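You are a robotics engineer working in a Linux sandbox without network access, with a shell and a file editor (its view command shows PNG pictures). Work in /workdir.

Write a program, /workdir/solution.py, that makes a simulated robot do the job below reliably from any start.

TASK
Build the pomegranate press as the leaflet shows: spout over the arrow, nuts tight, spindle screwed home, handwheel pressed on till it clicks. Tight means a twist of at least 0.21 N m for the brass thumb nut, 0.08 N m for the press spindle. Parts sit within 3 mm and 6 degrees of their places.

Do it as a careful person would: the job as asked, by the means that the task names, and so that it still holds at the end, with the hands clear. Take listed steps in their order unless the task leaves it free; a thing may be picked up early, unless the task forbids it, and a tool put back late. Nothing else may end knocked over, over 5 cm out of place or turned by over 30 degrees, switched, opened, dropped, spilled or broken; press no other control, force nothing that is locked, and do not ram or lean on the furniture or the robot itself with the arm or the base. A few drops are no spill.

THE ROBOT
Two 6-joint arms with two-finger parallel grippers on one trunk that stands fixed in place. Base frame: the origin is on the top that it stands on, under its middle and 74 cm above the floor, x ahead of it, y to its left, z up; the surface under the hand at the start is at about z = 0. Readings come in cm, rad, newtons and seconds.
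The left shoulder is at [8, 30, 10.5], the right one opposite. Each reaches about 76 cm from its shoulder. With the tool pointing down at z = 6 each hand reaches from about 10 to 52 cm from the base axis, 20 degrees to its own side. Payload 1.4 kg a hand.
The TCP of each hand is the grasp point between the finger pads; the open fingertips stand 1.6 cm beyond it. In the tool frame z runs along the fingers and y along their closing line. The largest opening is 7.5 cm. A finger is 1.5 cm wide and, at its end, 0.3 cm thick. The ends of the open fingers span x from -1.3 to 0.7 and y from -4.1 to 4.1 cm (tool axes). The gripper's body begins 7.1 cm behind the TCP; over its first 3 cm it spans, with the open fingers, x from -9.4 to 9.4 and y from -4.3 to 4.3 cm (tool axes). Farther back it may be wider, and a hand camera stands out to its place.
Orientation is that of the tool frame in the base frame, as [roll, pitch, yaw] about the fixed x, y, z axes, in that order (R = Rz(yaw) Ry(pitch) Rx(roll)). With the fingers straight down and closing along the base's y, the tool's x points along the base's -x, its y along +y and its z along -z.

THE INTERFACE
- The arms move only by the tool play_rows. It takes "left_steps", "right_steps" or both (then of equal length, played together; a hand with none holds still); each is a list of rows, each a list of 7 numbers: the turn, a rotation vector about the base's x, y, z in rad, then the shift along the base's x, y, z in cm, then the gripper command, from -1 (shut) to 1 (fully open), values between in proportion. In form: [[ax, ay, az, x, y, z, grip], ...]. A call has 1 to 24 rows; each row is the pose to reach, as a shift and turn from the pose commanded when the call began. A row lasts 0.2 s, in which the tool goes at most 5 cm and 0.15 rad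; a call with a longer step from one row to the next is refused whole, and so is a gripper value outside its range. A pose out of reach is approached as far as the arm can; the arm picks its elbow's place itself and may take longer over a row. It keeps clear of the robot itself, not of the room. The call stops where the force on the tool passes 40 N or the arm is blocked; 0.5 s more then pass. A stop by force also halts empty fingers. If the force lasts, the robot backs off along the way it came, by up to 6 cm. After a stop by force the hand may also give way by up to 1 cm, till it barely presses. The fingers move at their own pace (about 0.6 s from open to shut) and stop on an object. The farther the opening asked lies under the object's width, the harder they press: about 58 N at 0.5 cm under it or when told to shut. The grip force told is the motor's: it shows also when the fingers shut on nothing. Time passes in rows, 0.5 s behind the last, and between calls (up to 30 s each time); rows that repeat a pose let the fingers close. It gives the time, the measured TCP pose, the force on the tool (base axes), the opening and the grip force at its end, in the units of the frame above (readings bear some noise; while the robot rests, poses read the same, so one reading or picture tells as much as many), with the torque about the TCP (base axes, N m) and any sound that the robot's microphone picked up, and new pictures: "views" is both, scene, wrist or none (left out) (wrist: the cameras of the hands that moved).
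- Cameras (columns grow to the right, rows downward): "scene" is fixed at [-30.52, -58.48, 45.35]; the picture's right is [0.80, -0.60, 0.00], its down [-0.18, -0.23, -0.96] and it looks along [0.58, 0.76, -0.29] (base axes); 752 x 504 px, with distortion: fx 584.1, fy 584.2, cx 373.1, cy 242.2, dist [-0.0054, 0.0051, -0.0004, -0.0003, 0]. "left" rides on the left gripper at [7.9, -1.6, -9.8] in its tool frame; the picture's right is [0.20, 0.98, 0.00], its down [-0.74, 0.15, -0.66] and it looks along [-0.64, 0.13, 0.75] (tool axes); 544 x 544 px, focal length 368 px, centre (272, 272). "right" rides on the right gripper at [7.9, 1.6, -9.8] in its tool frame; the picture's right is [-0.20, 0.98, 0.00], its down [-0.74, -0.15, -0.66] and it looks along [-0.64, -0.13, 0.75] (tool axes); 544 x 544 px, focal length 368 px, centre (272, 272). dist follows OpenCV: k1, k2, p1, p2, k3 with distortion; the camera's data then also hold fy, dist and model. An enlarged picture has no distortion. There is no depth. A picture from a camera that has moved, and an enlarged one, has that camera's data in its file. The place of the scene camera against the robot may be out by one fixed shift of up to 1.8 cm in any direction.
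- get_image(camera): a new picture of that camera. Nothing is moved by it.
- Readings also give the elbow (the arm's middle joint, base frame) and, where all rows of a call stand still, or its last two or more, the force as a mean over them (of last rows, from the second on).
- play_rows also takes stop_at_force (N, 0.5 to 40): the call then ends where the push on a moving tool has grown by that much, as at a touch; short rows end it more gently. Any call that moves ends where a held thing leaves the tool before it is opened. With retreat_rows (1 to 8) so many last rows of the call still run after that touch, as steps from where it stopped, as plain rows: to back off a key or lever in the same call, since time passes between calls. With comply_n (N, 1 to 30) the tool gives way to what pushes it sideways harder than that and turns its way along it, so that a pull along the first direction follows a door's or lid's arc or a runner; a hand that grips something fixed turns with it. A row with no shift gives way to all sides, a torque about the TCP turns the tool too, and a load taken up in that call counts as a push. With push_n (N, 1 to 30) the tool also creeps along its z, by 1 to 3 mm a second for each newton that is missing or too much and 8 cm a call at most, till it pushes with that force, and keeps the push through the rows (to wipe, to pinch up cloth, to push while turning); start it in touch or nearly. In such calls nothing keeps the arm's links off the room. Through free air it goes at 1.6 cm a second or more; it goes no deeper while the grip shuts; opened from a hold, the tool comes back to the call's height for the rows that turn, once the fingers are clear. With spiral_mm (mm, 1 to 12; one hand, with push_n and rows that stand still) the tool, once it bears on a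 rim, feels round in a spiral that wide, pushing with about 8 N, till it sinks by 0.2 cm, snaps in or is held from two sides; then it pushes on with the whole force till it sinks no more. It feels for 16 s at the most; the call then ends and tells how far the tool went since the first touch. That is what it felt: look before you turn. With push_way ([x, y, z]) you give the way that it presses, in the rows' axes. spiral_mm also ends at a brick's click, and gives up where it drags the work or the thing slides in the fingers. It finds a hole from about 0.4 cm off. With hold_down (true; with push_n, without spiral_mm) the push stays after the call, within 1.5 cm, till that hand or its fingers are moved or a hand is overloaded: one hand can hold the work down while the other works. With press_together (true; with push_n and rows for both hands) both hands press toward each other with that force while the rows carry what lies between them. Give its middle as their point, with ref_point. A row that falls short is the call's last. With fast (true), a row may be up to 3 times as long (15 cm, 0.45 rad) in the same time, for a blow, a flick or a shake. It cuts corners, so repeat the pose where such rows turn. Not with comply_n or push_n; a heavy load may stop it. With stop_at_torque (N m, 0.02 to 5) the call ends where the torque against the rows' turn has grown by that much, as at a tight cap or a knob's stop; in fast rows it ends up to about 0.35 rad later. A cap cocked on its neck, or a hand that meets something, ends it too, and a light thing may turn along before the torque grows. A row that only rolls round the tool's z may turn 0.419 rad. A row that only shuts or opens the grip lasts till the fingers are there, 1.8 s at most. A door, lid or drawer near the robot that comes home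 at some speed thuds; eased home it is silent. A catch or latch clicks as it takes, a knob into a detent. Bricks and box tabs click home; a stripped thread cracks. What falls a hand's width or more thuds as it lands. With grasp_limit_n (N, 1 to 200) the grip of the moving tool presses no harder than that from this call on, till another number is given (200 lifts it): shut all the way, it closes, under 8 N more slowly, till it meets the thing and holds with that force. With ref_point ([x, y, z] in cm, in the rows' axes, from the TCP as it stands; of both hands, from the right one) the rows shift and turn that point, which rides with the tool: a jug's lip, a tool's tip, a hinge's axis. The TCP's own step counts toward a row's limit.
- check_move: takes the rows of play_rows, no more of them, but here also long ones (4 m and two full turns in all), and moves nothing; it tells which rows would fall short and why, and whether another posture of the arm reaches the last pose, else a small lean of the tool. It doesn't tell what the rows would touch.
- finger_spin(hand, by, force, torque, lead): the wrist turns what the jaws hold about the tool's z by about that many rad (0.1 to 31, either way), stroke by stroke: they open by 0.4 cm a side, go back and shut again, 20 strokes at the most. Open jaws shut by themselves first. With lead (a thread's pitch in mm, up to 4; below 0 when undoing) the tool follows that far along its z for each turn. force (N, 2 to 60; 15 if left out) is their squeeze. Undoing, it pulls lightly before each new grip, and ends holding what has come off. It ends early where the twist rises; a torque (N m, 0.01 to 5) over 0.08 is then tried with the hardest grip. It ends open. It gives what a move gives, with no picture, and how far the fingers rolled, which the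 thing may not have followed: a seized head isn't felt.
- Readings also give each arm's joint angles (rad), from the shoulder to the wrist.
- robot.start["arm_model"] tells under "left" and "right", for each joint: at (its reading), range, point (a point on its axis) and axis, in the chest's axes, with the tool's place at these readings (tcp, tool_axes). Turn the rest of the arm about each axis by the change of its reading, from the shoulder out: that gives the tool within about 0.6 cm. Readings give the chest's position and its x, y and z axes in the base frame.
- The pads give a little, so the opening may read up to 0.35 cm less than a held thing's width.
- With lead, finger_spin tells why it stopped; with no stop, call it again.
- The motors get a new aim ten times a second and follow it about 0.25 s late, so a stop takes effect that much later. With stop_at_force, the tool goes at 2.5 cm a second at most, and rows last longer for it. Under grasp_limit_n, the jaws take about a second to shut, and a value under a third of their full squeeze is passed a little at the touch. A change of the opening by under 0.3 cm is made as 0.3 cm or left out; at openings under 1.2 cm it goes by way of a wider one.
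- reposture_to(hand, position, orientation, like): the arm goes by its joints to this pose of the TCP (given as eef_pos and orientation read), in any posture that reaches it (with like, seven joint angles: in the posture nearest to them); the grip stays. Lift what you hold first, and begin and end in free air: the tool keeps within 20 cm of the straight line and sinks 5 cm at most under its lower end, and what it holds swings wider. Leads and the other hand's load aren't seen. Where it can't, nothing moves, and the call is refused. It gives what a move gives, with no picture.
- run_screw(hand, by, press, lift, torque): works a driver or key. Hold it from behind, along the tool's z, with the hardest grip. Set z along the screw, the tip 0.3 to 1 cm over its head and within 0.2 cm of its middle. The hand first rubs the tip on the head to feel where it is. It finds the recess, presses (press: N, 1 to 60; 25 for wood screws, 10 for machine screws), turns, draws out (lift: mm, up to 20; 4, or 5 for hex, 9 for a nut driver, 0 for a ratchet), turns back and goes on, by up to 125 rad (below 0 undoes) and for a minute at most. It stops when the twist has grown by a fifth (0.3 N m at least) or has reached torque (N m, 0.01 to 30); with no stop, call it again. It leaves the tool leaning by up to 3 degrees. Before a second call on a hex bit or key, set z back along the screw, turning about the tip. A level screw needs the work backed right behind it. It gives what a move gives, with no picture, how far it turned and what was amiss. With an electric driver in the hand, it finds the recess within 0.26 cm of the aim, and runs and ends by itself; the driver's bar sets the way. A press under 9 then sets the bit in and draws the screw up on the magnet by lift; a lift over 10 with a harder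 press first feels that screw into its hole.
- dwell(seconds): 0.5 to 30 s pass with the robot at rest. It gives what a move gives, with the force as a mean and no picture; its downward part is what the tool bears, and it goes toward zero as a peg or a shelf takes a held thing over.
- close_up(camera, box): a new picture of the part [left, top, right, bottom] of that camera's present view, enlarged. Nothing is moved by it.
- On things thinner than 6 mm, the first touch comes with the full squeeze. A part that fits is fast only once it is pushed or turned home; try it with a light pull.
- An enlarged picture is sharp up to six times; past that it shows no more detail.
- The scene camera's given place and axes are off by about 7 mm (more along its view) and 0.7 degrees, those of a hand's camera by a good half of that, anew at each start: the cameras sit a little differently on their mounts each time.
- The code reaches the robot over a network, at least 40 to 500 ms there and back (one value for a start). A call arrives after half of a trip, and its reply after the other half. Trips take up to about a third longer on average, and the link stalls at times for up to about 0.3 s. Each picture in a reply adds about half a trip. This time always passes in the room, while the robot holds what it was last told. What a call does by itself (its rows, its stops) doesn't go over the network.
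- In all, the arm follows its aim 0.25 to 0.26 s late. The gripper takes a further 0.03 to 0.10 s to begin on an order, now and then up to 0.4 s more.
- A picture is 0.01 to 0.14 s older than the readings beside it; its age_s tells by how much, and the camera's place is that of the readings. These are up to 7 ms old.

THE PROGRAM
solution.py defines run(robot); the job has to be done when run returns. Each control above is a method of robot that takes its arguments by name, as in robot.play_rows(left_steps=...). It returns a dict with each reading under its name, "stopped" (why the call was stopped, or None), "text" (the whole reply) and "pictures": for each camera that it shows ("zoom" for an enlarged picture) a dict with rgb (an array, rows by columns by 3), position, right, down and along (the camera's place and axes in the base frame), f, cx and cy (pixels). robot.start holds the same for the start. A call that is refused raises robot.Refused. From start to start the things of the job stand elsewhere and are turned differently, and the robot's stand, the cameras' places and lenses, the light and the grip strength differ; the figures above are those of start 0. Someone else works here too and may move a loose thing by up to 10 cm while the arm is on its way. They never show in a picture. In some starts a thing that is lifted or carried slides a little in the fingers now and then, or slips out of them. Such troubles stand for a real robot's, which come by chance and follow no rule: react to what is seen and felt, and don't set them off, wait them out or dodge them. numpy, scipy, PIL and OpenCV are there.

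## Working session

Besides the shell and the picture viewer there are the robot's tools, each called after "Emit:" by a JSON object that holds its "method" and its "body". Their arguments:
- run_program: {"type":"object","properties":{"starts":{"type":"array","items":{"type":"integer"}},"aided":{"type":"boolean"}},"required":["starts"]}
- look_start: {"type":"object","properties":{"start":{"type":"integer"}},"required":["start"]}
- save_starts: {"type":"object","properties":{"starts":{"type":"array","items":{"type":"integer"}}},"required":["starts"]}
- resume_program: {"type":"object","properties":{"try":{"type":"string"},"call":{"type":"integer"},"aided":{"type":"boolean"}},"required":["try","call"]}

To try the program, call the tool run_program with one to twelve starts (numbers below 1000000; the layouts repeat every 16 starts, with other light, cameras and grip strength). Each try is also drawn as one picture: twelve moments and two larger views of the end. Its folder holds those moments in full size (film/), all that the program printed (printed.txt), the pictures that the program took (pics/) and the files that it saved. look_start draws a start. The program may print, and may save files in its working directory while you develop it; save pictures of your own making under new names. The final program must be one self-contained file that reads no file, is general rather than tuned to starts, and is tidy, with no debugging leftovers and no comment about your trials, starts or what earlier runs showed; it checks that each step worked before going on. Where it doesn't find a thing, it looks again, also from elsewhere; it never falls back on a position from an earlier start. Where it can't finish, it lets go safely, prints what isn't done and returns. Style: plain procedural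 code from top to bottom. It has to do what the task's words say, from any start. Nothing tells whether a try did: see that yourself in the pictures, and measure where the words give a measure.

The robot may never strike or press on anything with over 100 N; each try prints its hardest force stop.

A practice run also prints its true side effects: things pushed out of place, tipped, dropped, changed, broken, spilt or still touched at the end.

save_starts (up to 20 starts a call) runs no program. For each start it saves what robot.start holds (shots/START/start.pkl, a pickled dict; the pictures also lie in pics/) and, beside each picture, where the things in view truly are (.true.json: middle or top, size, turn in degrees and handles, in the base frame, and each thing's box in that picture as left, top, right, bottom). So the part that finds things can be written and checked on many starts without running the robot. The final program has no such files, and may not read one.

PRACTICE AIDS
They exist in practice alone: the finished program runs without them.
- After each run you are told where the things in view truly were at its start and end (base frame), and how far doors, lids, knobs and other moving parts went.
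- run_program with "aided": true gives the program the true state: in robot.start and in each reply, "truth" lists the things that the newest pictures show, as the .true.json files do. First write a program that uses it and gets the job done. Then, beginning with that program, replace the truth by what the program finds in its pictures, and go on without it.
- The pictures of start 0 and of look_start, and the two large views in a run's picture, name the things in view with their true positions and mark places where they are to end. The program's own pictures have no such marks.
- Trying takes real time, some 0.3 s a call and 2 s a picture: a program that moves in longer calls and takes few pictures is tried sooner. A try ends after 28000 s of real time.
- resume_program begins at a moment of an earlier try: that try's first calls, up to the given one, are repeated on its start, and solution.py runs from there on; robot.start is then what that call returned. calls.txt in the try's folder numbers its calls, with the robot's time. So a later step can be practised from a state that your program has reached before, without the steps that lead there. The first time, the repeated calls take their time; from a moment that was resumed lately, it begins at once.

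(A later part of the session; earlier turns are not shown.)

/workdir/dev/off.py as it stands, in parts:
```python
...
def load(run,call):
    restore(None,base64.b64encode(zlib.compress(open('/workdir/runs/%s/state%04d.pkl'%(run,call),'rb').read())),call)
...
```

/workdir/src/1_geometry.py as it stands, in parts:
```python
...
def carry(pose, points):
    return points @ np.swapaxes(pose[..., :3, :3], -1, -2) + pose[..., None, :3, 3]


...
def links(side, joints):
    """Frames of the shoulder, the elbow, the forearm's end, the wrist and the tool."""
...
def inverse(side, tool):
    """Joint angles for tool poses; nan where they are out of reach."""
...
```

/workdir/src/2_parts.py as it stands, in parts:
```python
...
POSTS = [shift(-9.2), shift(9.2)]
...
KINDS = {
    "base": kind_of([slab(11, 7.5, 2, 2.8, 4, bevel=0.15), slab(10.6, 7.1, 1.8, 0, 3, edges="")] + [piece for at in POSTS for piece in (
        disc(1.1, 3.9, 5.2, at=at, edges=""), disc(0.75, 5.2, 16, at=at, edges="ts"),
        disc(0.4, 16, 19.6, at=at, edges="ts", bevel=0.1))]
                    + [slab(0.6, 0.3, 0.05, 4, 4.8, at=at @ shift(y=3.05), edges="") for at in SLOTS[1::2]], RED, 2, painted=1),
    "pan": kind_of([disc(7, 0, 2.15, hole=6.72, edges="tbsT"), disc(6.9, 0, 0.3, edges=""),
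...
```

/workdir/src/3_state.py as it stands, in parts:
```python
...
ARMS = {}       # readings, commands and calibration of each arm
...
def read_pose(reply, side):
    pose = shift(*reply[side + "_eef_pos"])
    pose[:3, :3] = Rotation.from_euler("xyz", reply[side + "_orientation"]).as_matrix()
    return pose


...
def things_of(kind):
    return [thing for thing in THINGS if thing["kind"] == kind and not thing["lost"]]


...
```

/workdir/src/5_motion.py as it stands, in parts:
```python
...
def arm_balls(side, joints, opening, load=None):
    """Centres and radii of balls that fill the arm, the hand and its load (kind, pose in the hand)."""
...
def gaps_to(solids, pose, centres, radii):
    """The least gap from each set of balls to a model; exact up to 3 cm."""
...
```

```bash
cd /workdir && tmp/N 029_start72 165 216 200 | cut -c1-200; grep -E "RESULT" runs/029_start72/notes.txt | awk '{print $1,$3,$(NF-4),$(NF-3),$(NF-2),$(NF-1)}' | head -5; grep -o "!\?base:[0-9./]*" runs/029_start72/notes.txt | awk 'NR%12==0' | tr '\n' ' '
```

```text
165: line up [ 0.07 -0.02 -0.  ] [ 0.03  0.03 -0.02] T[42.9, 29.1, 5.0] y-90.0 t1
166: sink 0.20 [-0.09 -0.18  0.  ] [ 0.02 -0.03 -0.08] T[42.9, 29.0, 4.2] y-90.0 t0 F[-0.8, 1.4, 1.9] M[0.01, 0.11, -0.07] w2.08
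169: draw plan [  3.01   5.59  -5.95 -30.24  58.03  75.04] 0.10
176: draw [55.38 83.39  0.93] [-4.24 -3.64 -0.  ] [-0.91  1.34  0.45  0.5   1.07 -1.66] 
178: SAYS the left forearm leant on something, up to 11 N 
179: SAYS the left forearm leant on something, up to 9 N 
183: detect wheel 0.97 False [58.61 85.51  0.13]
183: draw plan [  2.99   5.97  -5.88 -29.29  57.85  77.8 ] 0.10
186: SAYS the left forearm leant on something, up to 7 N 
188: SAYS the left forearm leant on something, up to 10 N 
191: draw [55.31 83.27  0.94] [-4.53 -3.89 -0.  ] [-0.9   1.35  0.45  0.52  1.09 -1.7 ] 
193: SAYS the left forearm leant on something, up to 12 N 
194: SAYS the left forearm leant on something, up to 16 N 
197: detect wheel 0.91 False [59.14 85.8  -0.04]
197: draw plan [  3.02   7.19   3.39 -32.71  59.52  83.76] -0.14
199: SAYS the left forearm leant on something, up to 17 N 
201: STOP play_rows stopped in row 3 (left hand): the arm was blocked; the commanded pose is now the measured one
201: SAYS the left forearm leant on something, up to 22 N 
201: TROUBLE the arm was stopped on its way  
206: draw plan [  2.91   6.5    1.82 -30.1   62.86  64.49] -0.10
209: STOP play_rows stopped in row 8 (left hand): the arm was blocked; the commanded pose is now the measured one
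209: SAYS the left forearm leant on something, up to 43 N 
209: TROUBLE the arm was stopped on its way  
213: detect wheel 0.92 False [59.3  85.73  0.  ]
213: draw plan [  2.82   6.94   5.51 -33.24  62.51  73.12] -0.36
215: STOP play_rows stopped in row 8 (left hand): the arm was blocked (forearm on something outside); the commanded pose is now the measured one
215: SAYS the left forearm leant on something, up to 14 N 
215: TROUBLE the arm was stopped on its way  
103: pan T[23.8, 53.0, 5.1] y-91.0
134: floor T[25.0, 52.9, 5.3] y1.0
379: stave T[24.6, 53.2, 5.3] y3.0
412: stave T[24.5, 53.2, 5.3] y3.0
447: stave T[24.5, 53.2, 5.3] y3.0
base:0.98/19/1.4 base:0.79/127/2.9 base:0.91/294/2.8 !base:0.44/216/3.9 base:0.63/230/1.9 base:0.87/54/1.4 base:0.68/78/5.3 !base:0.37/103/0.9 base:0.64/123/2.4 base:0.73/23/1.1 base:0.76/80/2.2 base:0.76/159/1.9 base:0.77/87/1.9 base:0.63/135/1.8 base:0.64/98/3.0 !base:0.45/124/2.3 !base:0.39/72/1.4 base:0.81/14/1.1 base:0.80/25/0.8 base:0.67/85/2.5 base:0.58/41/2.5 base:0.72/140/2.3 !base:0.79/170/6.4 !base:0.95/102/6.5 !base:0.95/189/5.7 
```

```bash
cd /workdir && tmp/N 029_start72 217 300 130 | grep -E "draw|leant|detect|plan|TROUBLE" | cut -c1-130 | tail -16; grep -E "draw|leant|detect wheel" runs/029_start88/notes.txt | cut -c1-130 | head -12; cat > tmp/f1.py <<'EOF'
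exec(open('/workdir/dev/off.py').read())
for run in ('029_start72','027_start72','029_start88'):
    d=pickle.load(open(f'runs/{run}/log.pkl','rb'))['log']; S=sorted(int(os.path.basename(f)[5:9]) for f in glob.glob(f'runs/{run}/state*.pkl'))
    for i,e in enumerate(d):
        k=[k for k in e['r'] if 'leant' in k]
        if k and 'left_eef_pos' in e['r']:
            load(run,max(s for s in S if s<=i+1)); j=inverse('left',read_pose(e['r'],'left')); F=links('left',j+ARMS['left']['offsets']); b=things_of('base')[0]['pose']
            tips=np.array([(b@p)[:3,3]+[0,0,19.6] for p in POSTS]); t=tips[np.argmax(tips[:,1])]
            c,r=arm_balls('left',j[None],0.0)
            print(run[-2:],i+1,k[0][9:],carry(inv(F[1]),t[None])[0],'gap %.1f'%gaps_to(KINDS['base']['solids'],b,c,r)[0],'leaflet %.1f'%gaps_to(KINDS['leaflet']['solids'],things_of('leaflet')[0]['pose'],c,r)[0],e['r']['left_force'])
EOF
python tmp/f1.py | head -30
```

```text
241: SAYS the left forearm leant on something, up to 6 N 
243: detect wheel 0.92 False [59.18 85.73  0.1 ]
243: draw plan [  2.9    6.81   0.21 -31.56  61.61  73.63] -0.18
245: SAYS the left forearm leant on something, up to 17 N 
247: SAYS the left forearm leant on something, up to 14 N 
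250: draw [55.83 83.57  0.96] [-4.68 -4.95 -0.  ] [-0.91  1.33  0.52  0.4   1.03 -1.63] 
252: SAYS the left forearm leant on something, up to 20 N 
253: SAYS the left forearm leant on something, up to 13 N 
257: detect wheel 0.85 False [55.15 81.26  0.19]
257: draw plan [  2.01   7.44 -50.33 -30.06  49.03  79.36] 1.00
265: draw [52.06 81.19  1.23] [-7.43  0.53 -0.  ] [-0.91  1.14  0.72  0.6   1.13 -1.82] 
271: detect wheel 0.97 False [53.58 81.61 -0.04]
271: draw plan [  2.     6.21 -36.77 -27.17  42.91  87.36] 1.00
278: draw [50.7  80.96  1.2 ] [-6.11 -1.14 -0.  ] [-0.9   1.13  0.68  0.73  1.23 -1.93] 
285: detect wheel 0.95 False [48.52 80.93  0.04]
285: plan wheel 0 6.94 1.95 grasp [ 0.   -0.87  0.   -0.71  0.    2.22] [32.45 80.45  0.  ]
56: detect wheel 0.95 False [58.   85.88  0.04]
58: detect wheel 0.96 False [58.08 85.95  0.03]
201: draw plan [  2.99   6.93   2.76 -31.57  57.88  79.75] 0.16
208: draw [55.3  83.42  0.91] [-4.5  -5.27 -0.  ] [-0.91  1.33  0.47  0.52  1.05 -1.76] 
210: SAYS the left forearm leant on something, up to 19 N 
211: SAYS the left forearm leant on something, up to 10 N 
215: detect wheel 0.93 False [58.47 85.72  0.14]
215: draw plan [  2.     5.75 -20.84 -23.27  61.67  63.42] -0.08
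223: draw [55.57 84.55  0.8 ] [-5.17 -2.51 -0.  ] [-0.89  1.42  0.3   0.45  1.17 -1.34] 
229: detect wheel 0.96 False [58.56 86.22 -0.07]
229: draw plan [  2.02   5.2  -13.24 -23.68  63.13  67.18] -0.08
236: draw [55.88 84.56  0.77] [-4.33 -2.88 -0.  ] [-0.89  1.35  0.49  0.34  1.16 -1.4 ] 
72 178 forearm leant on something, up to 11 N [14.57  3.    4.01] gap 0.7 leaflet 1.5 [1.9, 1.5, -1.6]
72 179 forearm leant on something, up to 9 N [16.27  2.83  1.11] gap 2.2 leaflet 3.0 [-2.3, -4.1, -2.2]
72 186 forearm leant on something, up to 7 N [17.26  2.48  2.09] gap 1.0 leaflet 3.0 [1.9, 3.2, 2.3]
72 188 forearm leant on something, up to 10 N [10.31  3.34  4.5 ] gap 0.2 leaflet 0.7 [-5.1, -6.4, 1.6]
72 193 forearm leant on something, up to 12 N [14.65  3.05  4.41] gap 0.6 leaflet 1.2 [6.2, 7.6, 0.3]
72 194 forearm leant on something, up to 16 N [16.81  2.96  1.68] gap 1.7 leaflet 2.9 [0.5, -0.9, -1.8]
72 199 forearm leant on something, up to 17 N [18.32  3.32  2.46] gap 1.2 leaflet 1.9 [-0.7, -3.1, 4.2]
72 201 forearm leant on something, up to 22 N [17.56  3.37  2.49] gap 1.1 leaflet 1.5 [-0.3, 0.0, -0.2]
72 209 forearm leant on something, up to 43 N [17.32  2.04  1.95] gap 0.9 leaflet 3.0 [0.1, -0.5, 1.2]
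72 215 forearm leant on something, up to 14 N [17.64  3.26  2.46] gap 1.1 leaflet 1.8 [0.3, -1.2, 0.2]
72 223 forearm leant on something, up to 13 N [17.75  2.94  2.22] gap 1.1 leaflet 2.7 [0.1, -0.6, -1.1]
72 224 forearm leant on something, up to 4 N [17.77  2.84  2.24] gap 1.0 leaflet 2.8 [3.3, 3.8, 1.3]
72 225 forearm leant on something, up to 4 N [19.4   9.87 -9.96] gap 3.0 leaflet 3.0 [5.7, 5.2, -0.5]
72 229 forearm leant on something, up to 16 N [17.73  3.52  2.74] gap 1.1 leaflet 1.4 [4.5, 5.2, 5.3]
72 231 forearm leant on something, up to 16 N [17.07  3.47  2.76] gap 1.1 leaflet 1.1 [0.2, -0.4, -0.2]
72 232 forearm leant on something, up to 7 N [17.07  3.41  2.8 ] gap 1.0 leaflet 1.2 [2.3, 4.2, 1.7]
72 233 forearm leant on something, up to 10 N [15.83  0.27 -2.92] gap 3.0 leaflet 3.0 [-8.3, -11.0, -2.0]
72 239 forearm leant on something, up to 39 N [18.26  2.17  1.81] gap 1.1 leaflet 3.0 [-6.2, -7.5, 1.4]
72 240 forearm leant on something, up to 5 N [18.32  2.01  1.92] gap 0.9 leaflet 3.0 [4.7, 5.2, 0.6]
72 241 forearm leant on something, up to 6 N [22.28  9.39 -7.73] gap 3.0 leaflet 3.0 [-0.9, -0.1, -3.1]
72 245 forearm leant on something, up to 17 N [17.93  3.12  2.55] gap 0.9 leaflet 2.0 [-1.4, -4.1, 5.5]
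72 247 forearm leant on something, up to 14 N [9.57 2.16 6.04] gap -0.7 leaflet 1.0 [-3.9, -7.2, 3.0]
72 252 forearm leant on something, up to 20 N [15.05  2.69  5.  ] gap 0.1 leaflet 1.0 [9.7, 12.8, -1.4]
72 253 forearm leant on something, up to 13 N [17.74  2.61  2.26] gap 0.9 leaflet 2.7 [-0.6, -1.2, -2.4]
72 306 forearm leant on something, up to 9 N [23.76 -5.06  3.14] gap 1.2 leaflet 3.0 [0.8, 1.9, 3.5]
72 307 forearm leant on something, up to 8 N [23.75 -5.07  3.13] gap 1.2 leaflet 3.0 [1.3, 3.2, 4.6]
72 308 forearm leant on something, up to 6 N [24.64 -5.05  1.45] gap 2.2 leaflet 3.0 [-0.2, 0.9, -2.5]
72 209 forearm leant on something, up to 6 N [17.4   3.02  2.3 ] gap 1.1 leaflet 3.0 [-2.3, -5.3, 3.6]
72 211 forearm leant on something, up to 6 N [8.92 2.87 7.16] gap -0.4 leaflet 0.3 [-3.4, -3.4, 0.4]
72 216 forearm leant on something, up to 23 N [14.02  2.7   3.41] gap 0.6 leaflet 3.0 [-5.8, -8.6, 2.2]
```

```bash
cd /workdir && wc -l src/* && cat src/3_state*
```

```text
   294 src/1_geometry.py
   136 src/2_parts.py
   118 src/3_state.py
   386 src/4_vision.py
   300 src/5_motion.py
   131 src/6_survey.py
   585 src/7_handling.py
   227 src/8_assembly.py
  2177 total


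# ---------------------------------------------------------------- what is known

WORLD = {}      # the robot, the filter's covariance and a few settings
ARMS = {}       # readings, commands and calibration of each arm
THINGS = []     # what has been found, each with its pose
WOBBLE = np.repeat([0.25 * DEG, 0.13], 3)       # the part of the hand's error that changes with posture


class Trouble(Exception):
    """A step has not worked."""


def add_states(spread):
    """Gives the filter further unknowns; returns where they begin."""
    count = len(WORLD["cov"])
    WORLD["cov"] = np.pad(WORLD["cov"], (0, len(spread)))
    WORLD["cov"][count:, count:] = np.diag(np.square(spread))
    return count


def begin(robot):
    WORLD.update(robot=robot, cov=np.zeros((0, 0)), random=np.random.default_rng(0), keep_out=[], decoys=[], heard="")
    THINGS.clear()
    for side in SIDES:
        # Unknowns of an arm: joint offsets, wobble of the hand, place of the camera.
        first = add_states(np.r_[np.array([1.2, 1.2, 1.2, 2.5, 2.5, 3.0]) * DEG, WOBBLE, [0.4 * DEG] * 3, 0.3, 0.3, 0.5])
        read = read_pose(robot.start, side)
        ARMS[side] = dict(first=first, offsets=np.zeros(6), wobble=np.zeros(6), mount=MOUNT[side], load=None,
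                          joints=inverse(side, read), seen_at=inverse(side, read), command=read, grip=7.5, opening=7.5,
                          lead=np.tile([0, 0.33 * DEG], (6, 1)), lead_cov=np.tile(np.diag([0.3 * DEG, 0.2 * DEG]) ** 2, (6, 1, 1)),
                          way=np.zeros(6), astray=False, shunned=[],
                          origin=robot.start["pictures"][side]["position"] - (read @ MOUNT[side])[:3, 3])


def read_pose(reply, side):
    pose = shift(*reply[side + "_eef_pos"])
    pose[:3, :3] = Rotation.from_euler("xyz", reply[side + "_orientation"]).as_matrix()
    return pose


def tool_at(side, joints=None):
    """Where the tool truly is at these joint readings (the present ones if none are given)."""
    arm = ARMS[side]
    return forward(side, (arm["joints"] if joints is None else joints) + arm["offsets"]) @ twist(arm["wobble"])


def joints_for(side, tool):
    """The joint readings at which the tool truly has this pose."""
    return inverse(side, tool @ inv(twist(ARMS[side]["wobble"]))) - ARMS[side]["offsets"]


def pose_of(thing):
    """A held thing's pose is kept in the tool frame, any other in the base frame."""
    return tool_at(thing["hand"]) @ thing["pose"] if thing["hand"] else thing["pose"]


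def middle_of(kind, pose):
    return carry(pose, KINDS[kind]["middle"][None])[0]


def spread_of(pose, tilt, spin, flat, tall):
    """Covariance of a pose in its own frame, from spreads along the axes of its parent frame."""
    axes = np.kron(np.eye(2), pose[:3, :3])
    return axes.T @ np.diag(np.square([tilt * DEG, tilt * DEG, spin * DEG, flat, flat, tall])) @ axes


def set_pose(thing, pose, cov, hand=None):
    """Starts a thing's pose afresh."""
    own = slice(thing["first"], thing["first"] + 6)
    WORLD["cov"][own] = WORLD["cov"][:, own] = 0
    thing.update(pose=pose, hand=hand, lost=False)
    loosen(thing, cov)


def loosen(thing, cov):
    """Makes a thing's pose less certain; the spin of a round thing is no unknown."""
    own, free = slice(thing["first"], thing["first"] + 6), np.ones(6)
    free[2] = KINDS[thing["kind"]]["folds"] != ROUND
    WORLD["cov"][own, own] += cov * np.outer(free, free)


def add_thing(kind, pose, cov):
    THINGS.append(dict(kind=kind, first=add_states(np.zeros(6)), placed=False, fixed=False, strayed=False, misses=0,
                       seen_from=np.zeros(3)))
    set_pose(THINGS[-1], pose, cov)
    return THINGS[-1]


def tie(thing, pose, rates, hand=None):
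    """Gives a thing a pose whose error follows the filter's other unknowns at these rates."""
    own, shared = slice(thing["first"], thing["first"] + 6), rates @ WORLD["cov"]
    shared[:, own] = shared @ rates.T
    WORLD["cov"][own], WORLD["cov"][:, own] = shared, shared.T
    thing.update(pose=pose, hand=hand)


def attach(anchor, kind, offset, spreads):
    """Adds a thing that lies at this offset from another, give or take the spreads."""
    thing = add_thing(kind, np.eye(4), np.zeros((6, 6)))
    tie(thing, anchor["pose"] @ offset, adjoint(inv(offset)) @ own_rates(anchor["first"]))
    loosen(thing, spread_of(thing["pose"], *spreads))
    return thing


def own_rates(first):
    return np.eye(len(WORLD["cov"]))[first:first + 6]


def things_of(kind):
    return [thing for thing in THINGS if thing["kind"] == kind and not thing["lost"]]


def obstacles(ignore=()):
    """The solids and poses of the robot's body and of all known things that stand about."""
    return [(ROBOT_BODY, np.eye(4))] + [(KINDS[thing["kind"]]["solids"], thing["pose"]) for thing in THINGS
                                        if not (thing["hand"] or thing["lost"] or any(thing is other for other in ignore))]
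```

```bash
cd /workdir && cat src/8_assembly*
```

```text
# ---------------------------------------------------------------- the steps

KIT = dict(pan=1, floor=1, stave=8, hoop=1, plunger=1, bar=1, washer=2, nut=2, spindle=1, wheel=1)
TRIES = 8


def locate(thing):
    """Finds a thing that is lost or in doubt: where it was, then near there, then all over the table."""
    kind = thing["kind"]
    if not thing["lost"] and (not thing.pop("doubt", False) or confirm(thing)):
        return
    WORLD["decoys"], thing["strayed"] = [], True
    as_before = shift(*-thing["pose"][:2, 3]) @ thing["pose"]
    if thing["pose"][:3, 3].any() and inspect(thing, rests_of(kind, True) + [as_before], 12):
        return
    for slant in (0, 25):
        if search([thing], round_the_base((36, 18, 0, -18, -36), (-14, 2, 18)), 32, slant, True):
            return
    raise Trouble("the " + kind + " is not to be found")


def set_down(side, pose):
    """Puts the held thing down on the table."""
    thing, base = ARMS[side]["load"], things_of("base")[0]
    costs = grasp_costs(side, thing, pose, held_grasp(thing), FITTINGS[thing["kind"]]["lift"])[0]
    offset = come_over(side, base, inv(base["pose"]) @ pose, costs, 0.5)
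    sink(side, base, offset, 0.2)
    release(side, base, offset)
    thing["doubt"] = not observe(side, thing)["there"]


def held_grasp(thing):
    return [(inv(thing["pose"]), thing["width"], 0)]


def get_rid_of_load(side):
    """Puts what a hand still holds down at the best free spot."""
    thing = ARMS[side]["load"]
    if thing:
        set_grip(side, 0)
    if not has_load(side):
        return
    if clearance(side, ARMS[side]["joints"], thing["width"], load_of(side))[0] < 1:
        lift_clear(side)
    stops = stopovers(thing)
    costs = [grasp_costs(side, thing, stop, held_grasp(thing), FITTINGS[thing["kind"]]["lift"]).min() for stop in stops]
    if not np.isfinite(costs).any():
        raise Trouble("there is no room to put the " + thing["kind"] + " down")
    set_down(side, stops[np.argmin(costs)])


def get_in_reach(thing):
    locate(thing)
    for _ in range(6):
        if thing["kind"] == "wheel" and not np.isfinite(taking_costs(thing)).any():
            draw_near(thing)
            locate(thing)


def move_aside(thing):
    get_in_reach(thing)
    side, grasp, alike, stop = plan(thing, None)
    pick(side, thing, grasp, alike)
    set_down(side, stop)


def neighbours(thing, gap):
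    """The nuts and spindles that lie within this gap of a thing."""
    return [other for other in things_of("nut") + things_of("spindle") if other is not thing and not other["placed"]
            and gaps_to(KINDS[thing["kind"]]["solids"], thing["pose"], carry(other["pose"], KINDS[other["kind"]]["balls"][None, :, :3]),
                        KINDS[other["kind"]]["balls"][:, 3])[0] < gap]


def bring(thing, anchor, offset):
    """Takes a thing to just over its place, with a new grip on the way if need be; gives the hand and the place."""
    for other in neighbours(thing, 0.4):
        if middle_of(other["kind"], other["pose"])[2] > middle_of(thing["kind"], thing["pose"])[2] + 1.2:
            move_aside(other)
    for _ in range(4):
        get_in_reach(thing)
        side, grasp, alike, stop = plan(thing, anchor["pose"] @ offset)
        pick(side, thing, grasp, alike)
        if stop is None:
            costs = goal_costs(side, thing, anchor["pose"] @ offset, held_grasp(thing))[0]
            return side, come_over(side, anchor, offset, costs, FITTINGS[thing["kind"]]["entry"])
        set_down(side, stop)
    raise Trouble("no grasp takes the " + thing["kind"] + " to its place")


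def check_place(side, thing, anchor, offset):
    """Checks in a picture that a thing sits in its place; for the pan's spout it takes a view from farther off."""
    if not (observe(side, thing)["there"] and thing["kind"] != "pan" or confirm(thing)):
        thing["lost"] = True
        raise Trouble("the " + thing["kind"] + " is not to be seen in its place")
    error = error_of(thing, anchor["pose"] @ offset)
    note("RESULT", thing["kind"], error[:3] / DEG, error[3:], true_near(thing), true_near(anchor))  #DBG
    if norm(error[3:]) > FITTINGS[thing["kind"]]["within"] or norm(error[:3]) > (4 if thing["kind"] == "pan" else 5) * DEG:
        raise Trouble("the " + thing["kind"] + " does not sit in its place")


def set_in(thing, anchor, offset):
    """Sets a part into its place."""
    side, offset = bring(thing, anchor, offset)
    insert(side, anchor, offset)
    release(side, anchor, offset)
    check_place(side, thing, anchor, offset)


def put_on(thing, anchor, seat, way):
    """Sets a part on its thread or pin, this way short of its seat, unless it is on there already."""
    locate(thing)
    error = error_of(thing, anchor["pose"] @ seat)
    if norm(error[3:5]) > 0.6 or abs(error[5] - way / 2) > way / 2 + 0.45:
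        WORLD["heard"] = ""
        set_in(thing, anchor, shift(z=way) @ seat)
        dump("put on " + thing["kind"])  #DBG


def screw_on(thing, anchor, seat):
    put_on(thing, anchor, seat, THREADS[thing["kind"]]["way"])
    check_place(tighten(thing), thing, anchor, seat)


def press_on(thing, anchor, seat):
    put_on(thing, anchor, seat, 0.17)
    if not has_clicked():
        check_place(press_down(thing), thing, anchor, seat)
    if not has_clicked():
        raise Trouble("the " + thing["kind"] + " has not clicked")


def persist(step, thing, *more):
    """Does a step with a thing.  After a failure it frees the hands, looks for the thing anew and tries again."""
    for tries_left in range(TRIES - 1, -1, -1):
        try:
            for side in SIDES:
                get_rid_of_load(side)
            return step(thing, *more)
        except (Trouble, ValueError, WORLD["robot"].Refused) as trouble:
            note("TROUBLE", trouble, true_near(thing), "" if isinstance(trouble, Trouble) else traceback.format_exc()[-700:])  #DBG
            dump("trouble")  #DBG
            if not tries_left:
                raise
            thing["doubt"] = True
            if tries_left % 2 == 0 and not thing["hand"] and thing["kind"] != "stave":
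                thing["lost"] = True


def mount(step, kind, anchor, offset):
    """Fits a part of this kind to its place; gives the part."""
    for thing in things_of(kind):  #DBG
        if thing["placed"] and norm(error_of(thing, anchor["pose"] @ offset)[3:]) < 1.5:  #DBG
            return thing  #DBG
    thing = handiest(kind, anchor["pose"] @ offset)
    persist(step, thing, anchor, offset)
    thing["placed"] = True
    dump(thing["kind"])  #DBG
    return thing


def fetch_far_parts():
    """Brings parts that lie very far off nearer, while the basket does not bar the way yet."""
    for thing in things_of("plunger") + things_of("wheel") + things_of("spindle") + things_of("nut"):
        if reach_to(thing["pose"]) > 62.5 and not thing["placed"]:
            try:
                persist(move_aside, thing)
            except Trouble as trouble:
                print("The", thing["kind"], "stays far off for now:", trouble)


def assemble(base):
    """The steps of the leaflet, in its order."""
    mount(set_in, "pan", base, shift(z=4.08))
    floor = mount(set_in, "floor", base, shift(z=4.47))
    fetch_far_parts()
    slots = [slot @ shift(z=0.4) for slot in SLOTS]
    slots = vacant("stave", floor, slots)  #DBG
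    for slot in filling_order("stave", floor, slots):
        mount(set_in, "stave", floor, slot)
    mount(set_in, "hoop", floor, shift(z=6.4))
    mount(set_in, "plunger", floor, shift(z=1.82))
    bar = mount(set_in, "bar", base, shift(z=16))
    for post in POSTS:
        mount(set_in, "washer", base, post @ shift(z=17.65))
    for post in POSTS:
        mount(screw_on, "nut", base, post @ shift(z=17.98))
    spindle = mount(screw_on, "spindle", bar, shift(z=-1.28))
    mount(press_on, "wheel", spindle, shift(z=6.05))


def lower_and_let_go(side):
    """Lowers the held thing straight down till it touches something, and opens the fingers there."""
    thing = ARMS[side]["load"]
    way = joints_for(side, shift(z=-np.arange(0, tool_at(side)[2, 3], 0.5)) @ tool_at(side))
    play(side, way[:max(1, np.argmin(np.r_[joint_room(way) > -0.02, False]))], stop_at_force=10)
    set_grip(side, thing["width"] + 1.5)
    ARMS[side]["load"] = None
    thing.update(pose=pose_of(thing), hand=None)
    lift_clear(side)


def clear_hands():
    """Puts down what the hands still hold and takes them away from the press."""
    for side in sorted(SIDES, key=lambda side: ARMS[side]["load"] is None):
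        for attempt in range(4):
            try:
                if attempt > 1 and has_load(side):
                    lower_and_let_go(side)
                get_rid_of_load(side)
                park(side)
                break
            except (Trouble, ValueError, WORLD["robot"].Refused) as trouble:
                print("The", side, "hand is not clear yet:", trouble)


def run(robot):
    begin(robot)
    try:
        assemble(survey())
        print("The press is built.")
    except (Trouble, ValueError, robot.Refused) as trouble:
        done = [thing["kind"] for thing in THINGS if thing["placed"]]
        print("Stopped, as {}. Not done: {}.".format(trouble, ", ".join(
            "{} x {}".format(count - done.count(kind), kind) for kind, count in KIT.items() if done.count(kind) < count)))
    clear_hands()
```

```bash
cd /workdir && sed -n 1,330p src/7_handling*
```

```text
# ---------------------------------------------------------------- planning a move

PLAY = 0.28     # the least gap between an open finger and the part


def grasp_costs(side, thing, pose, grasps, rise):
    """What it costs to hold a thing at this pose, for each grasp and each turn that leaves the thing alike.

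    The cost is infinite where the hand cannot come straight down there from rise above, and higher near
    tool poses that have failed.
    """
    kind, (widths, costs) = KINDS[thing["kind"]], np.transpose([grasp[1:] for grasp in grasps])
    tools = pose @ kind["alike"] @ np.array([grasp[0] for grasp in grasps])[:, None]
    joints = joints_for(side, shift(z=np.array([0, 1.5, rise / 2 + 0.75, rise]))[:, None, None] @ tools)
    room = joint_room(joints).min(0)
    least = -0.15 if thing["hand"] or thing["kind"] == "washer" else 0.12
    gaps = np.where(room > (0 if thing["hand"] else 0.054), 3.0, least)
    for width in set(widths):
        for level in joints:
            open_ = (gaps > least) & (widths == width)[:, None]
            if open_.any():
                gaps[open_] = np.minimum(gaps[open_], clearance(side, level[open_], width + 2 * PLAY, None, [thing]))
                if not thing["hand"]:
                    own = gaps_to(kind["solids"], pose, *arm_balls(side, level[open_], width + 2 * PLAY))
                    gaps[open_] = np.minimum(gaps[open_], own + 3 * own.clip(0))
    reach = norm(pose[:2, 3] - [6, 30 * SIDES[side]])
    costs = costs[:, None] + 0.25 / (gaps + 0.1).clip(0.03) + 0.05 / room.clip(0.01) + 0.3 * (reach / 45) ** 2
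    for tool, weight in ARMS[side]["shunned"]:
        costs = costs + weight * np.exp(-np.square((tools - tool) * [1, 1, 1, 0.25]).sum((-1, -2)) / 0.15)
    costs = np.where(gaps > least, costs, np.inf)
    if thing["kind"] == "stave" and rise > 3.5:         # if need be, it passes low between its neighbours
        costs = np.minimum(costs, grasp_costs(side, thing, pose, grasps, 3.5) + 4)
    if rise > 1.5 and pose is thing["pose"] and not np.isfinite(costs).any():
        costs = grasp_costs(side, thing, pose, grasps, 1.5) + 4
    return costs


def goal_costs(side, thing, goal, grasps):
    """As grasp_costs, for a thing's place in the press."""
    fitting = FITTINGS[thing["kind"]]
    costs = grasp_costs(side, thing, goal @ shift(z=fitting["drop"]), grasps, fitting["rise"])
    if fitting["guided"]:           # the camera tells the aim best when it looks from above
        costs += 3 * (1 - unit((np.array([grasp[0] for grasp in grasps]) @ MOUNT[side])[:, None, :3, 3])[..., 2]) ** 2
    for lean in (-20, -12, 12, 20) if thing["kind"] == "bar" else ():      # its holes let it go on leaning
        costs = np.minimum(costs, grasp_costs(side, thing, goal @ turn(0, lean * DEG), grasps, fitting["rise"]) + abs(lean) / 5)
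    return costs


def reach_to(pose):
    """How far a pose is from the nearer shoulder."""
    return min(norm(pose[:2, 3] - [6, 30 * sign]) for sign in SIDES.values())


def free_spots(thing):
    """Roomy spots of the table among the kit's parts: near the thing, before each arm and between the arms."""
    spots = np.array(round_the_base(range(-32, 35, 2), range(-16, 19, 2))) + [0, 0, 1]
    size = np.array([KINDS[thing["kind"]]["radius"] + 2])
    room = np.min([gaps_to(solids, at, spots[:, None], size) for solids, at in obstacles([thing])], 0)
    room += np.min([norm(spots[:, :2] - [6, 30 * sign], axis=1) - 22 for sign in SIDES.values()], 0).clip(max=0)
    wishes = (pose_of(thing)[:2, 3], pose_of(thing)[:2, 3] - [16, 0], (34, 30), (34, 0), (34, -30))
    return spots[np.unique([np.argmax(room - 0.2 * norm(spots[:, :2] - wish, axis=1)) for wish in wishes])]


def stopovers(thing):
    """Poses in which a thing could be put down."""
    kind, poses = KINDS[thing["kind"]], []
    rests = [rest for rest in kind["rests"][thing["kind"] == "spindle":] if thing["kind"] != "plunger" or rest[2, 2] > 0.9]
    for place in free_spots(thing):
        for rest in rests:
            yaws = 1 if kind["folds"] > 4 and abs(rest[2, 2]) > 0.9 else 8 // min(kind["folds"], 2) * (1 + (kind["folds"] > 4))
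            for yaw in np.arange(yaws) * 45 * DEG:
                pose = shift(*place[:2]) @ turn(2, yaw) @ shift(*-carry(rest, kind["middle"][None])[0, :2]) @ rest
                centres = carry(pose, kind["balls"][None, :, :3])
                if min(gaps_to(solids, at, centres, kind["balls"][:, 3]) for solids, at in obstacles([thing])) > 0.6:
                    poses.append(pose)
    return poses


def taking_costs(thing):
    """The costs of taking a thing where it lies, for each hand."""
    grasps, rise = GRASPS[thing["kind"]], FITTINGS[thing["kind"]]["lift"]
    return np.array([grasp_costs(side, thing, thing["pose"], grasps, rise) for side in SIDES])


def guard_refuses(side, tool):
    """Whether the robot would keep the hand from a tool pose close to its shoulder; such a pose is shunned from then on."""
    arm, out = ARMS[side], tool[:3, 3] * [1, 1, 0] - [6, 30 * SIDES[side], 0]
    aims = joints_for(side, np.array([shift(z=3), shift(*-0.3 * unit(out) - [0, 0, 0.4])]) @ tool) + arm["lead"][:, 0]
    if norm(out) > 30 or not np.isfinite(aims).all():
        return False
    way = np.vstack([np.linspace(arm["joints"], PARKED, 6)[1:], np.linspace(PARKED, aims[0], 12)[1:], aims[1]])
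    answer = WORLD["robot"].check_move(**{side + "_steps": rows_to(side, forward(side, way))})["text"]
    note("guard", answer[:150])  #DBG
    if "the arm would meet" in answer:
        arm["shunned"].append((tool, 20))
    return "the arm would meet" in answer


def giving_costs(thing, goal):
    return np.array([goal_costs(side, thing, goal, GRASPS[thing["kind"]]).min(1) for side in SIDES])


def plan(thing, goal, patience=12):
    """Chooses the hand, the grasp and the thing's turn for it, and a stopover if one grasp won't do.

    Without a goal the thing is only to be put aside.
    """
    grasps, rise, taking = GRASPS[thing["kind"]], FITTINGS[thing["kind"]]["lift"], taking_costs(thing)
    if not np.isfinite(taking).any():
        raise Trouble("the hand cannot get at the " + thing["kind"])
    options = [(np.full(taking.shape, np.inf), None)]
    if goal is not None:
        giving = giving_costs(thing, goal)
        options = [(taking + giving[..., None], None)]
    if goal is None or options[0][0].min() > taking.min() + giving.min() + 3:
        for stop in stopovers(thing):
            there = np.array([grasp_costs(side, thing, stop, grasps, rise).min(1) for side in SIDES])
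            options.append((taking + there[..., None] + ((reach_to(stop) / 42) ** 4 if goal is None else (there + giving).min()), stop))
    costs, stop = min(options, key=lambda option: option[0].min())
    if not np.isfinite(costs).any():
        raise Trouble("no grasp takes the " + thing["kind"] + " to its place")
    side, grasp, alike = np.unravel_index(np.argmin(costs), costs.shape)
    note("plan", thing["kind"], side, costs.min(), taking.min(), "grasp", untwist(grasps[grasp][0] @ DOWN), stop is not None and stop[:3, 3])  #DBG
    side, grasp, alike = list(SIDES)[side], grasps[grasp], KINDS[thing["kind"]]["alike"][alike]
    costs = goal_costs(side, thing, goal, [grasp]) if stop is None else grasp_costs(side, thing, stop, [grasp], rise)
    end = (goal if stop is None else stop) @ KINDS[thing["kind"]]["alike"][np.argmin(costs)]
    if patience and (guard_refuses(side, thing["pose"] @ alike @ grasp[0]) or guard_refuses(side, end @ grasp[0])):
        return plan(thing, goal, patience - 1)
    return side, grasp, alike, stop


def plan_grasp(thing):
    """The hand, the grasp and the thing's turn for it that suit best to hold it where it is."""
    costs = taking_costs(thing)
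    if not np.isfinite(costs).any():
        raise Trouble("the hand cannot get at the " + thing["kind"])
    side, grasp, alike = np.unravel_index(np.argmin(costs), costs.shape)
    return list(SIDES)[side], GRASPS[thing["kind"]][grasp], KINDS[thing["kind"]]["alike"][alike]


def handiest(kind, goal):
    """Of the loose things of a kind, the one that is easiest to bring to the goal."""
    things = [thing for thing in THINGS if thing["kind"] == kind and not thing["placed"]]
    if not things:
        raise Trouble("the " + kind + " is not to be found")
    if len(things) == 1:
        return things[0]
    giving = giving_costs(things[0], goal)[..., None]
    takings = [taking_costs(thing) if not thing["lost"] else np.inf * giving for thing in things]
    return things[np.argmin([min((taking + giving).min(), taking.min() + 50) for taking in takings])]


def filling_order(kind, anchor, places):
    """Sorts places so that the hand gets at each: the one that is easiest among all the others comes last."""
    thing, places, order = dict(kind=kind, hand=None, pose=None), list(places), []
    while places:
        costs = []
        for place in places:
            WORLD["keep_out"] = [piece for other in places if other is not place
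                                 for piece in moved_by(KINDS[kind]["solids"], anchor["pose"] @ other)]
            costs.append(giving_costs(thing, anchor["pose"] @ place).min())
        note("order", np.array(costs))  #DBG
        order.insert(0, places.pop(np.argmin(costs)))
    WORLD["keep_out"] = []
    return order


def headroom(side, tool, opening, load, least):
    """The lowest height over a tool pose, from least on, at which hand and load are well clear."""
    heights = np.arange(least, least + 12, 0.5)
    joints = joints_for(side, shift(z=heights) @ tool)
    count = max(1, np.argmin(np.r_[joint_room(joints) > 0.03, False]))
    gaps = clearance(side, np.nan_to_num(joints[:count]), opening, load)
    count = np.argmin(np.r_[gaps > min(gaps[0], 0.3) - 0.15, False])
    return heights[np.argmax(gaps[:count].clip(max=1.6) - 0.05 * heights[:count])]


def widest_opening(side, thing, tool, width, most):
    """The widest opening, with a play of at most so much, that leaves the fingers room on their other side too."""
    joints = joints_for(side, shift(z=np.array([0, 1.0, 2.5])) @ tool)
    joints, kind = joints[joint_room(joints) > -0.1], KINDS[thing["kind"]]

    def room(play):
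        own = gaps_to(kind["solids"], pose_of(thing) if not thing["hand"] else tool @ thing["pose"],
                      *arm_balls(side, joints, width + 2 * play))
        return np.minimum(own, clearance(side, joints, width + 2 * play, None, [thing])).min(initial=3) + 0.2 * play

    return width + 2 * max(np.arange(0.2, most + 0.01, 0.05), key=room)


# ---------------------------------------------------------------- taking and giving

def relabel(thing, alike):
    """Describes a thing by another of its frames that leave it alike."""
    tie(thing, thing["pose"] @ alike, adjoint(inv(alike)) @ own_rates(thing["first"]), thing["hand"])


def slip(thing, scale):
    """Covariance of a held thing's sliding and turning between the pads."""
    rates = adjoint(inv(thing["pose"])) * np.array([0, 2 * DEG, 0, 0.1, 0, 0.1]) * scale
    return rates @ rates.T


def square_up(thing, kept):
    """The pads keep a held thing square between them: only a share of its skew is kept."""
    keep, frame = np.array([kept, 1, kept, 1, kept, 1]), adjoint(inv(thing["pose"]))
    pose = twist(untwist(thing["pose"] @ thing["grasp"]) * keep) @ inv(thing["grasp"])
    tie(thing, pose, frame * keep @ inv(frame) @ own_rates(thing["first"]), thing["hand"])
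    loosen(thing, frame * (1 - keep ** 2) * np.repeat([0.6 * DEG, 0.025], 3) ** 2 @ frame.T)


def has_load(side):
    """Whether the hand still holds a thing; one that has slipped out counts as lost."""
    arm, thing = ARMS[side], ARMS[side]["load"]
    if thing and arm["opening"] < thing["width"] - min(0.6, 0.75 * thing["width"]):
        arm["load"] = None
        thing.update(pose=pose_of(thing), hand=None, lost=True)
    return arm["load"] is not None


def watch_load(side):
    """Takes a picture and follows the held thing, even if it has slid; raises if the fingers are empty."""
    thing = ARMS[side]["load"]
    if not has_load(side):
        raise Trouble("the " + thing["kind"] + " has slipped out of the fingers")
    square_up(thing, 0.6)
    shot = observe(side, thing, slip(thing, 0.25))
    return shot["there"] or fit_thing(shot, thing, slip(thing, 5))


def come_down_on(side, thing, grasp, alike):
    """Brings the open fingers round a thing, correcting by pictures."""
    relabel(thing, alike)
    offset, width, _ = grasp
    ARMS[side]["shunned"].append((thing["pose"] @ offset, 1.5))
    opening = widest_opening(side, thing, thing["pose"] @ offset, width, 1.0)
    height = headroom(side, thing["pose"] @ offset, opening, None, 3.0)
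    travel(side, joints_for(side, leaned(side, shift(z=height) @ thing["pose"] @ offset)), opening)
    if not observe(side, thing, spread_of(thing["pose"], 0.3, 3, 0.2, 0.02))["there"]:
        thing["doubt"] = True
        raise Trouble("the " + thing["kind"] + " is not where it was")
    for height in [lower for lower in (4.0, 2.0) if lower < height - 0.9]:
        settle(side, leaned(side, shift(z=height) @ thing["pose"] @ offset), 0.2)
        observe(side, thing)
    settle(side, leaned(side, shift(z=height - 0.3) @ thing["pose"] @ offset), 0.1)
    lead = ARMS[side]["lead"]
    settle(side, thing["pose"] @ offset, 0.12, 0.7)
    if norm((tool_at(side) - thing["pose"] @ offset)[:3, 3]) > 0.6:
        ARMS[side]["lead"] = lead
        lift_clear(side)
        raise Trouble("something keeps the hand from the " + thing["kind"])
    observe(side, thing)
    settle(side, thing["pose"] @ offset, 0.12, 0.7)
    note("before grip", untwist(inv(tool_at(side)) @ thing["pose"] @ offset))  #DBG


def pick(side, thing, grasp, alike):
    """Grips a thing and lifts it."""
    offset, width, _ = grasp
    come_down_on(side, thing, grasp, alike)
    grip(side, thing, grasp)
    glide(side, leaned(side, shift(z=2.2) @ tool_at(side)), 0.6, touch=True)
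    fade_wobble(side, 0.8)
    ARMS[side]["lead_cov"][:, 0, 0] += (0.3 * DEG) ** 2
    watch_load(side)
    note("in hand", untwist(thing["pose"] @ offset), ARMS[side]["opening"])  #DBG
    glide(side, leaned(side, shift(z=headroom(side, tool_at(side), width, load_of(side), 0.5)) @ tool_at(side)))


def grip(side, thing, grasp):
    """Shuts the fingers on a thing, which may nudge it and its neighbours."""
    offset, width, _ = grasp
    frame = inv(tool_at(side)) @ thing["pose"]
    rates = own_rates(thing["first"]) - adjoint(inv(frame)) @ hand_rates(side, ARMS[side]["joints"])
    if not width - min(0.6, 0.75 * width) < set_grip(side, 0) < width + 0.5:
        set_grip(side, width + 2 * PLAY)
        thing["doubt"] = True
        raise Trouble("the fingers have not got the " + thing["kind"])
    for other in THINGS:
        if not other["placed"] and not other["fixed"] and other["kind"] != "base" and norm(other["pose"] - thing["pose"], axis=0)[3] < 15:
            loosen(other, spread_of(other["pose"], 0.2, 0.5, 0.05, 0.01))
    tie(thing, frame, rates, side)
    thing.update(grasp=offset, width=width)
    square_up(thing, 0)
    loosen(thing, slip(thing, 0.6))
    ARMS[side]["load"] = thing


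def release(side, anchor, offset):
    """Opens the fingers over a thing's place and lifts the hand clear."""
    thing = ARMS[side]["load"]
    opening = widest_opening(side, thing, tool_at(side), thing["width"], 0.7)
    set_grip(side, opening)
    ARMS[side]["load"] = None
    tie(thing, anchor["pose"] @ offset, adjoint(inv(offset)) @ own_rates(anchor["first"]))
    loosen(thing, spread_of(thing["pose"], 2, 3, 0.15, 0.15))
    lift_clear(side)


def leaned(side, pose, hold=np.eye(4)):
    """A pose, leaned by as little as brings it within the wrist's reach; hold carries it to the tool."""
    poses = pose @ np.array([turn(axis, sign * lean * DEG) for lean in np.arange(0, 20, 0.5) for axis in (0, 1) for sign in (1, -1)])
    return poses[np.argmax(joint_room(joints_for(side, poses @ hold)).clip(max=0.022))]


def tool_for(side, pose):
    """The tool pose that brings the held thing to a pose, or leans it there."""
    hold = inv(ARMS[side]["load"]["pose"])
    return leaned(side, pose, hold) @ hold


def lift_clear(side):
    """Lifts the hand straight up till it is clear of what it has been at."""
    height = headroom(side, tool_at(side), ARMS[side]["opening"], load_of(side), 2.0)
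    glide(side, leaned(side, shift(z=height) @ tool_at(side)), 0.9, touch=True)


def error_of(thing, goal):
    """The thing's twist from its goal, in the goal's frame."""
    errors = untwist(inv(goal) @ pose_of(thing) @ KINDS[thing["kind"]]["alike"])
    error = errors[np.argmin(norm(errors[:, :3], axis=1))]
    return error * [1, 1, KINDS[thing["kind"]]["folds"] != ROUND, 1, 1, 1]


def is_aside(thing, goal):
    """Whether a held thing has slid off to the side of its goal."""
    return norm(error_of(thing, goal)[3:5]) > 0.5
```

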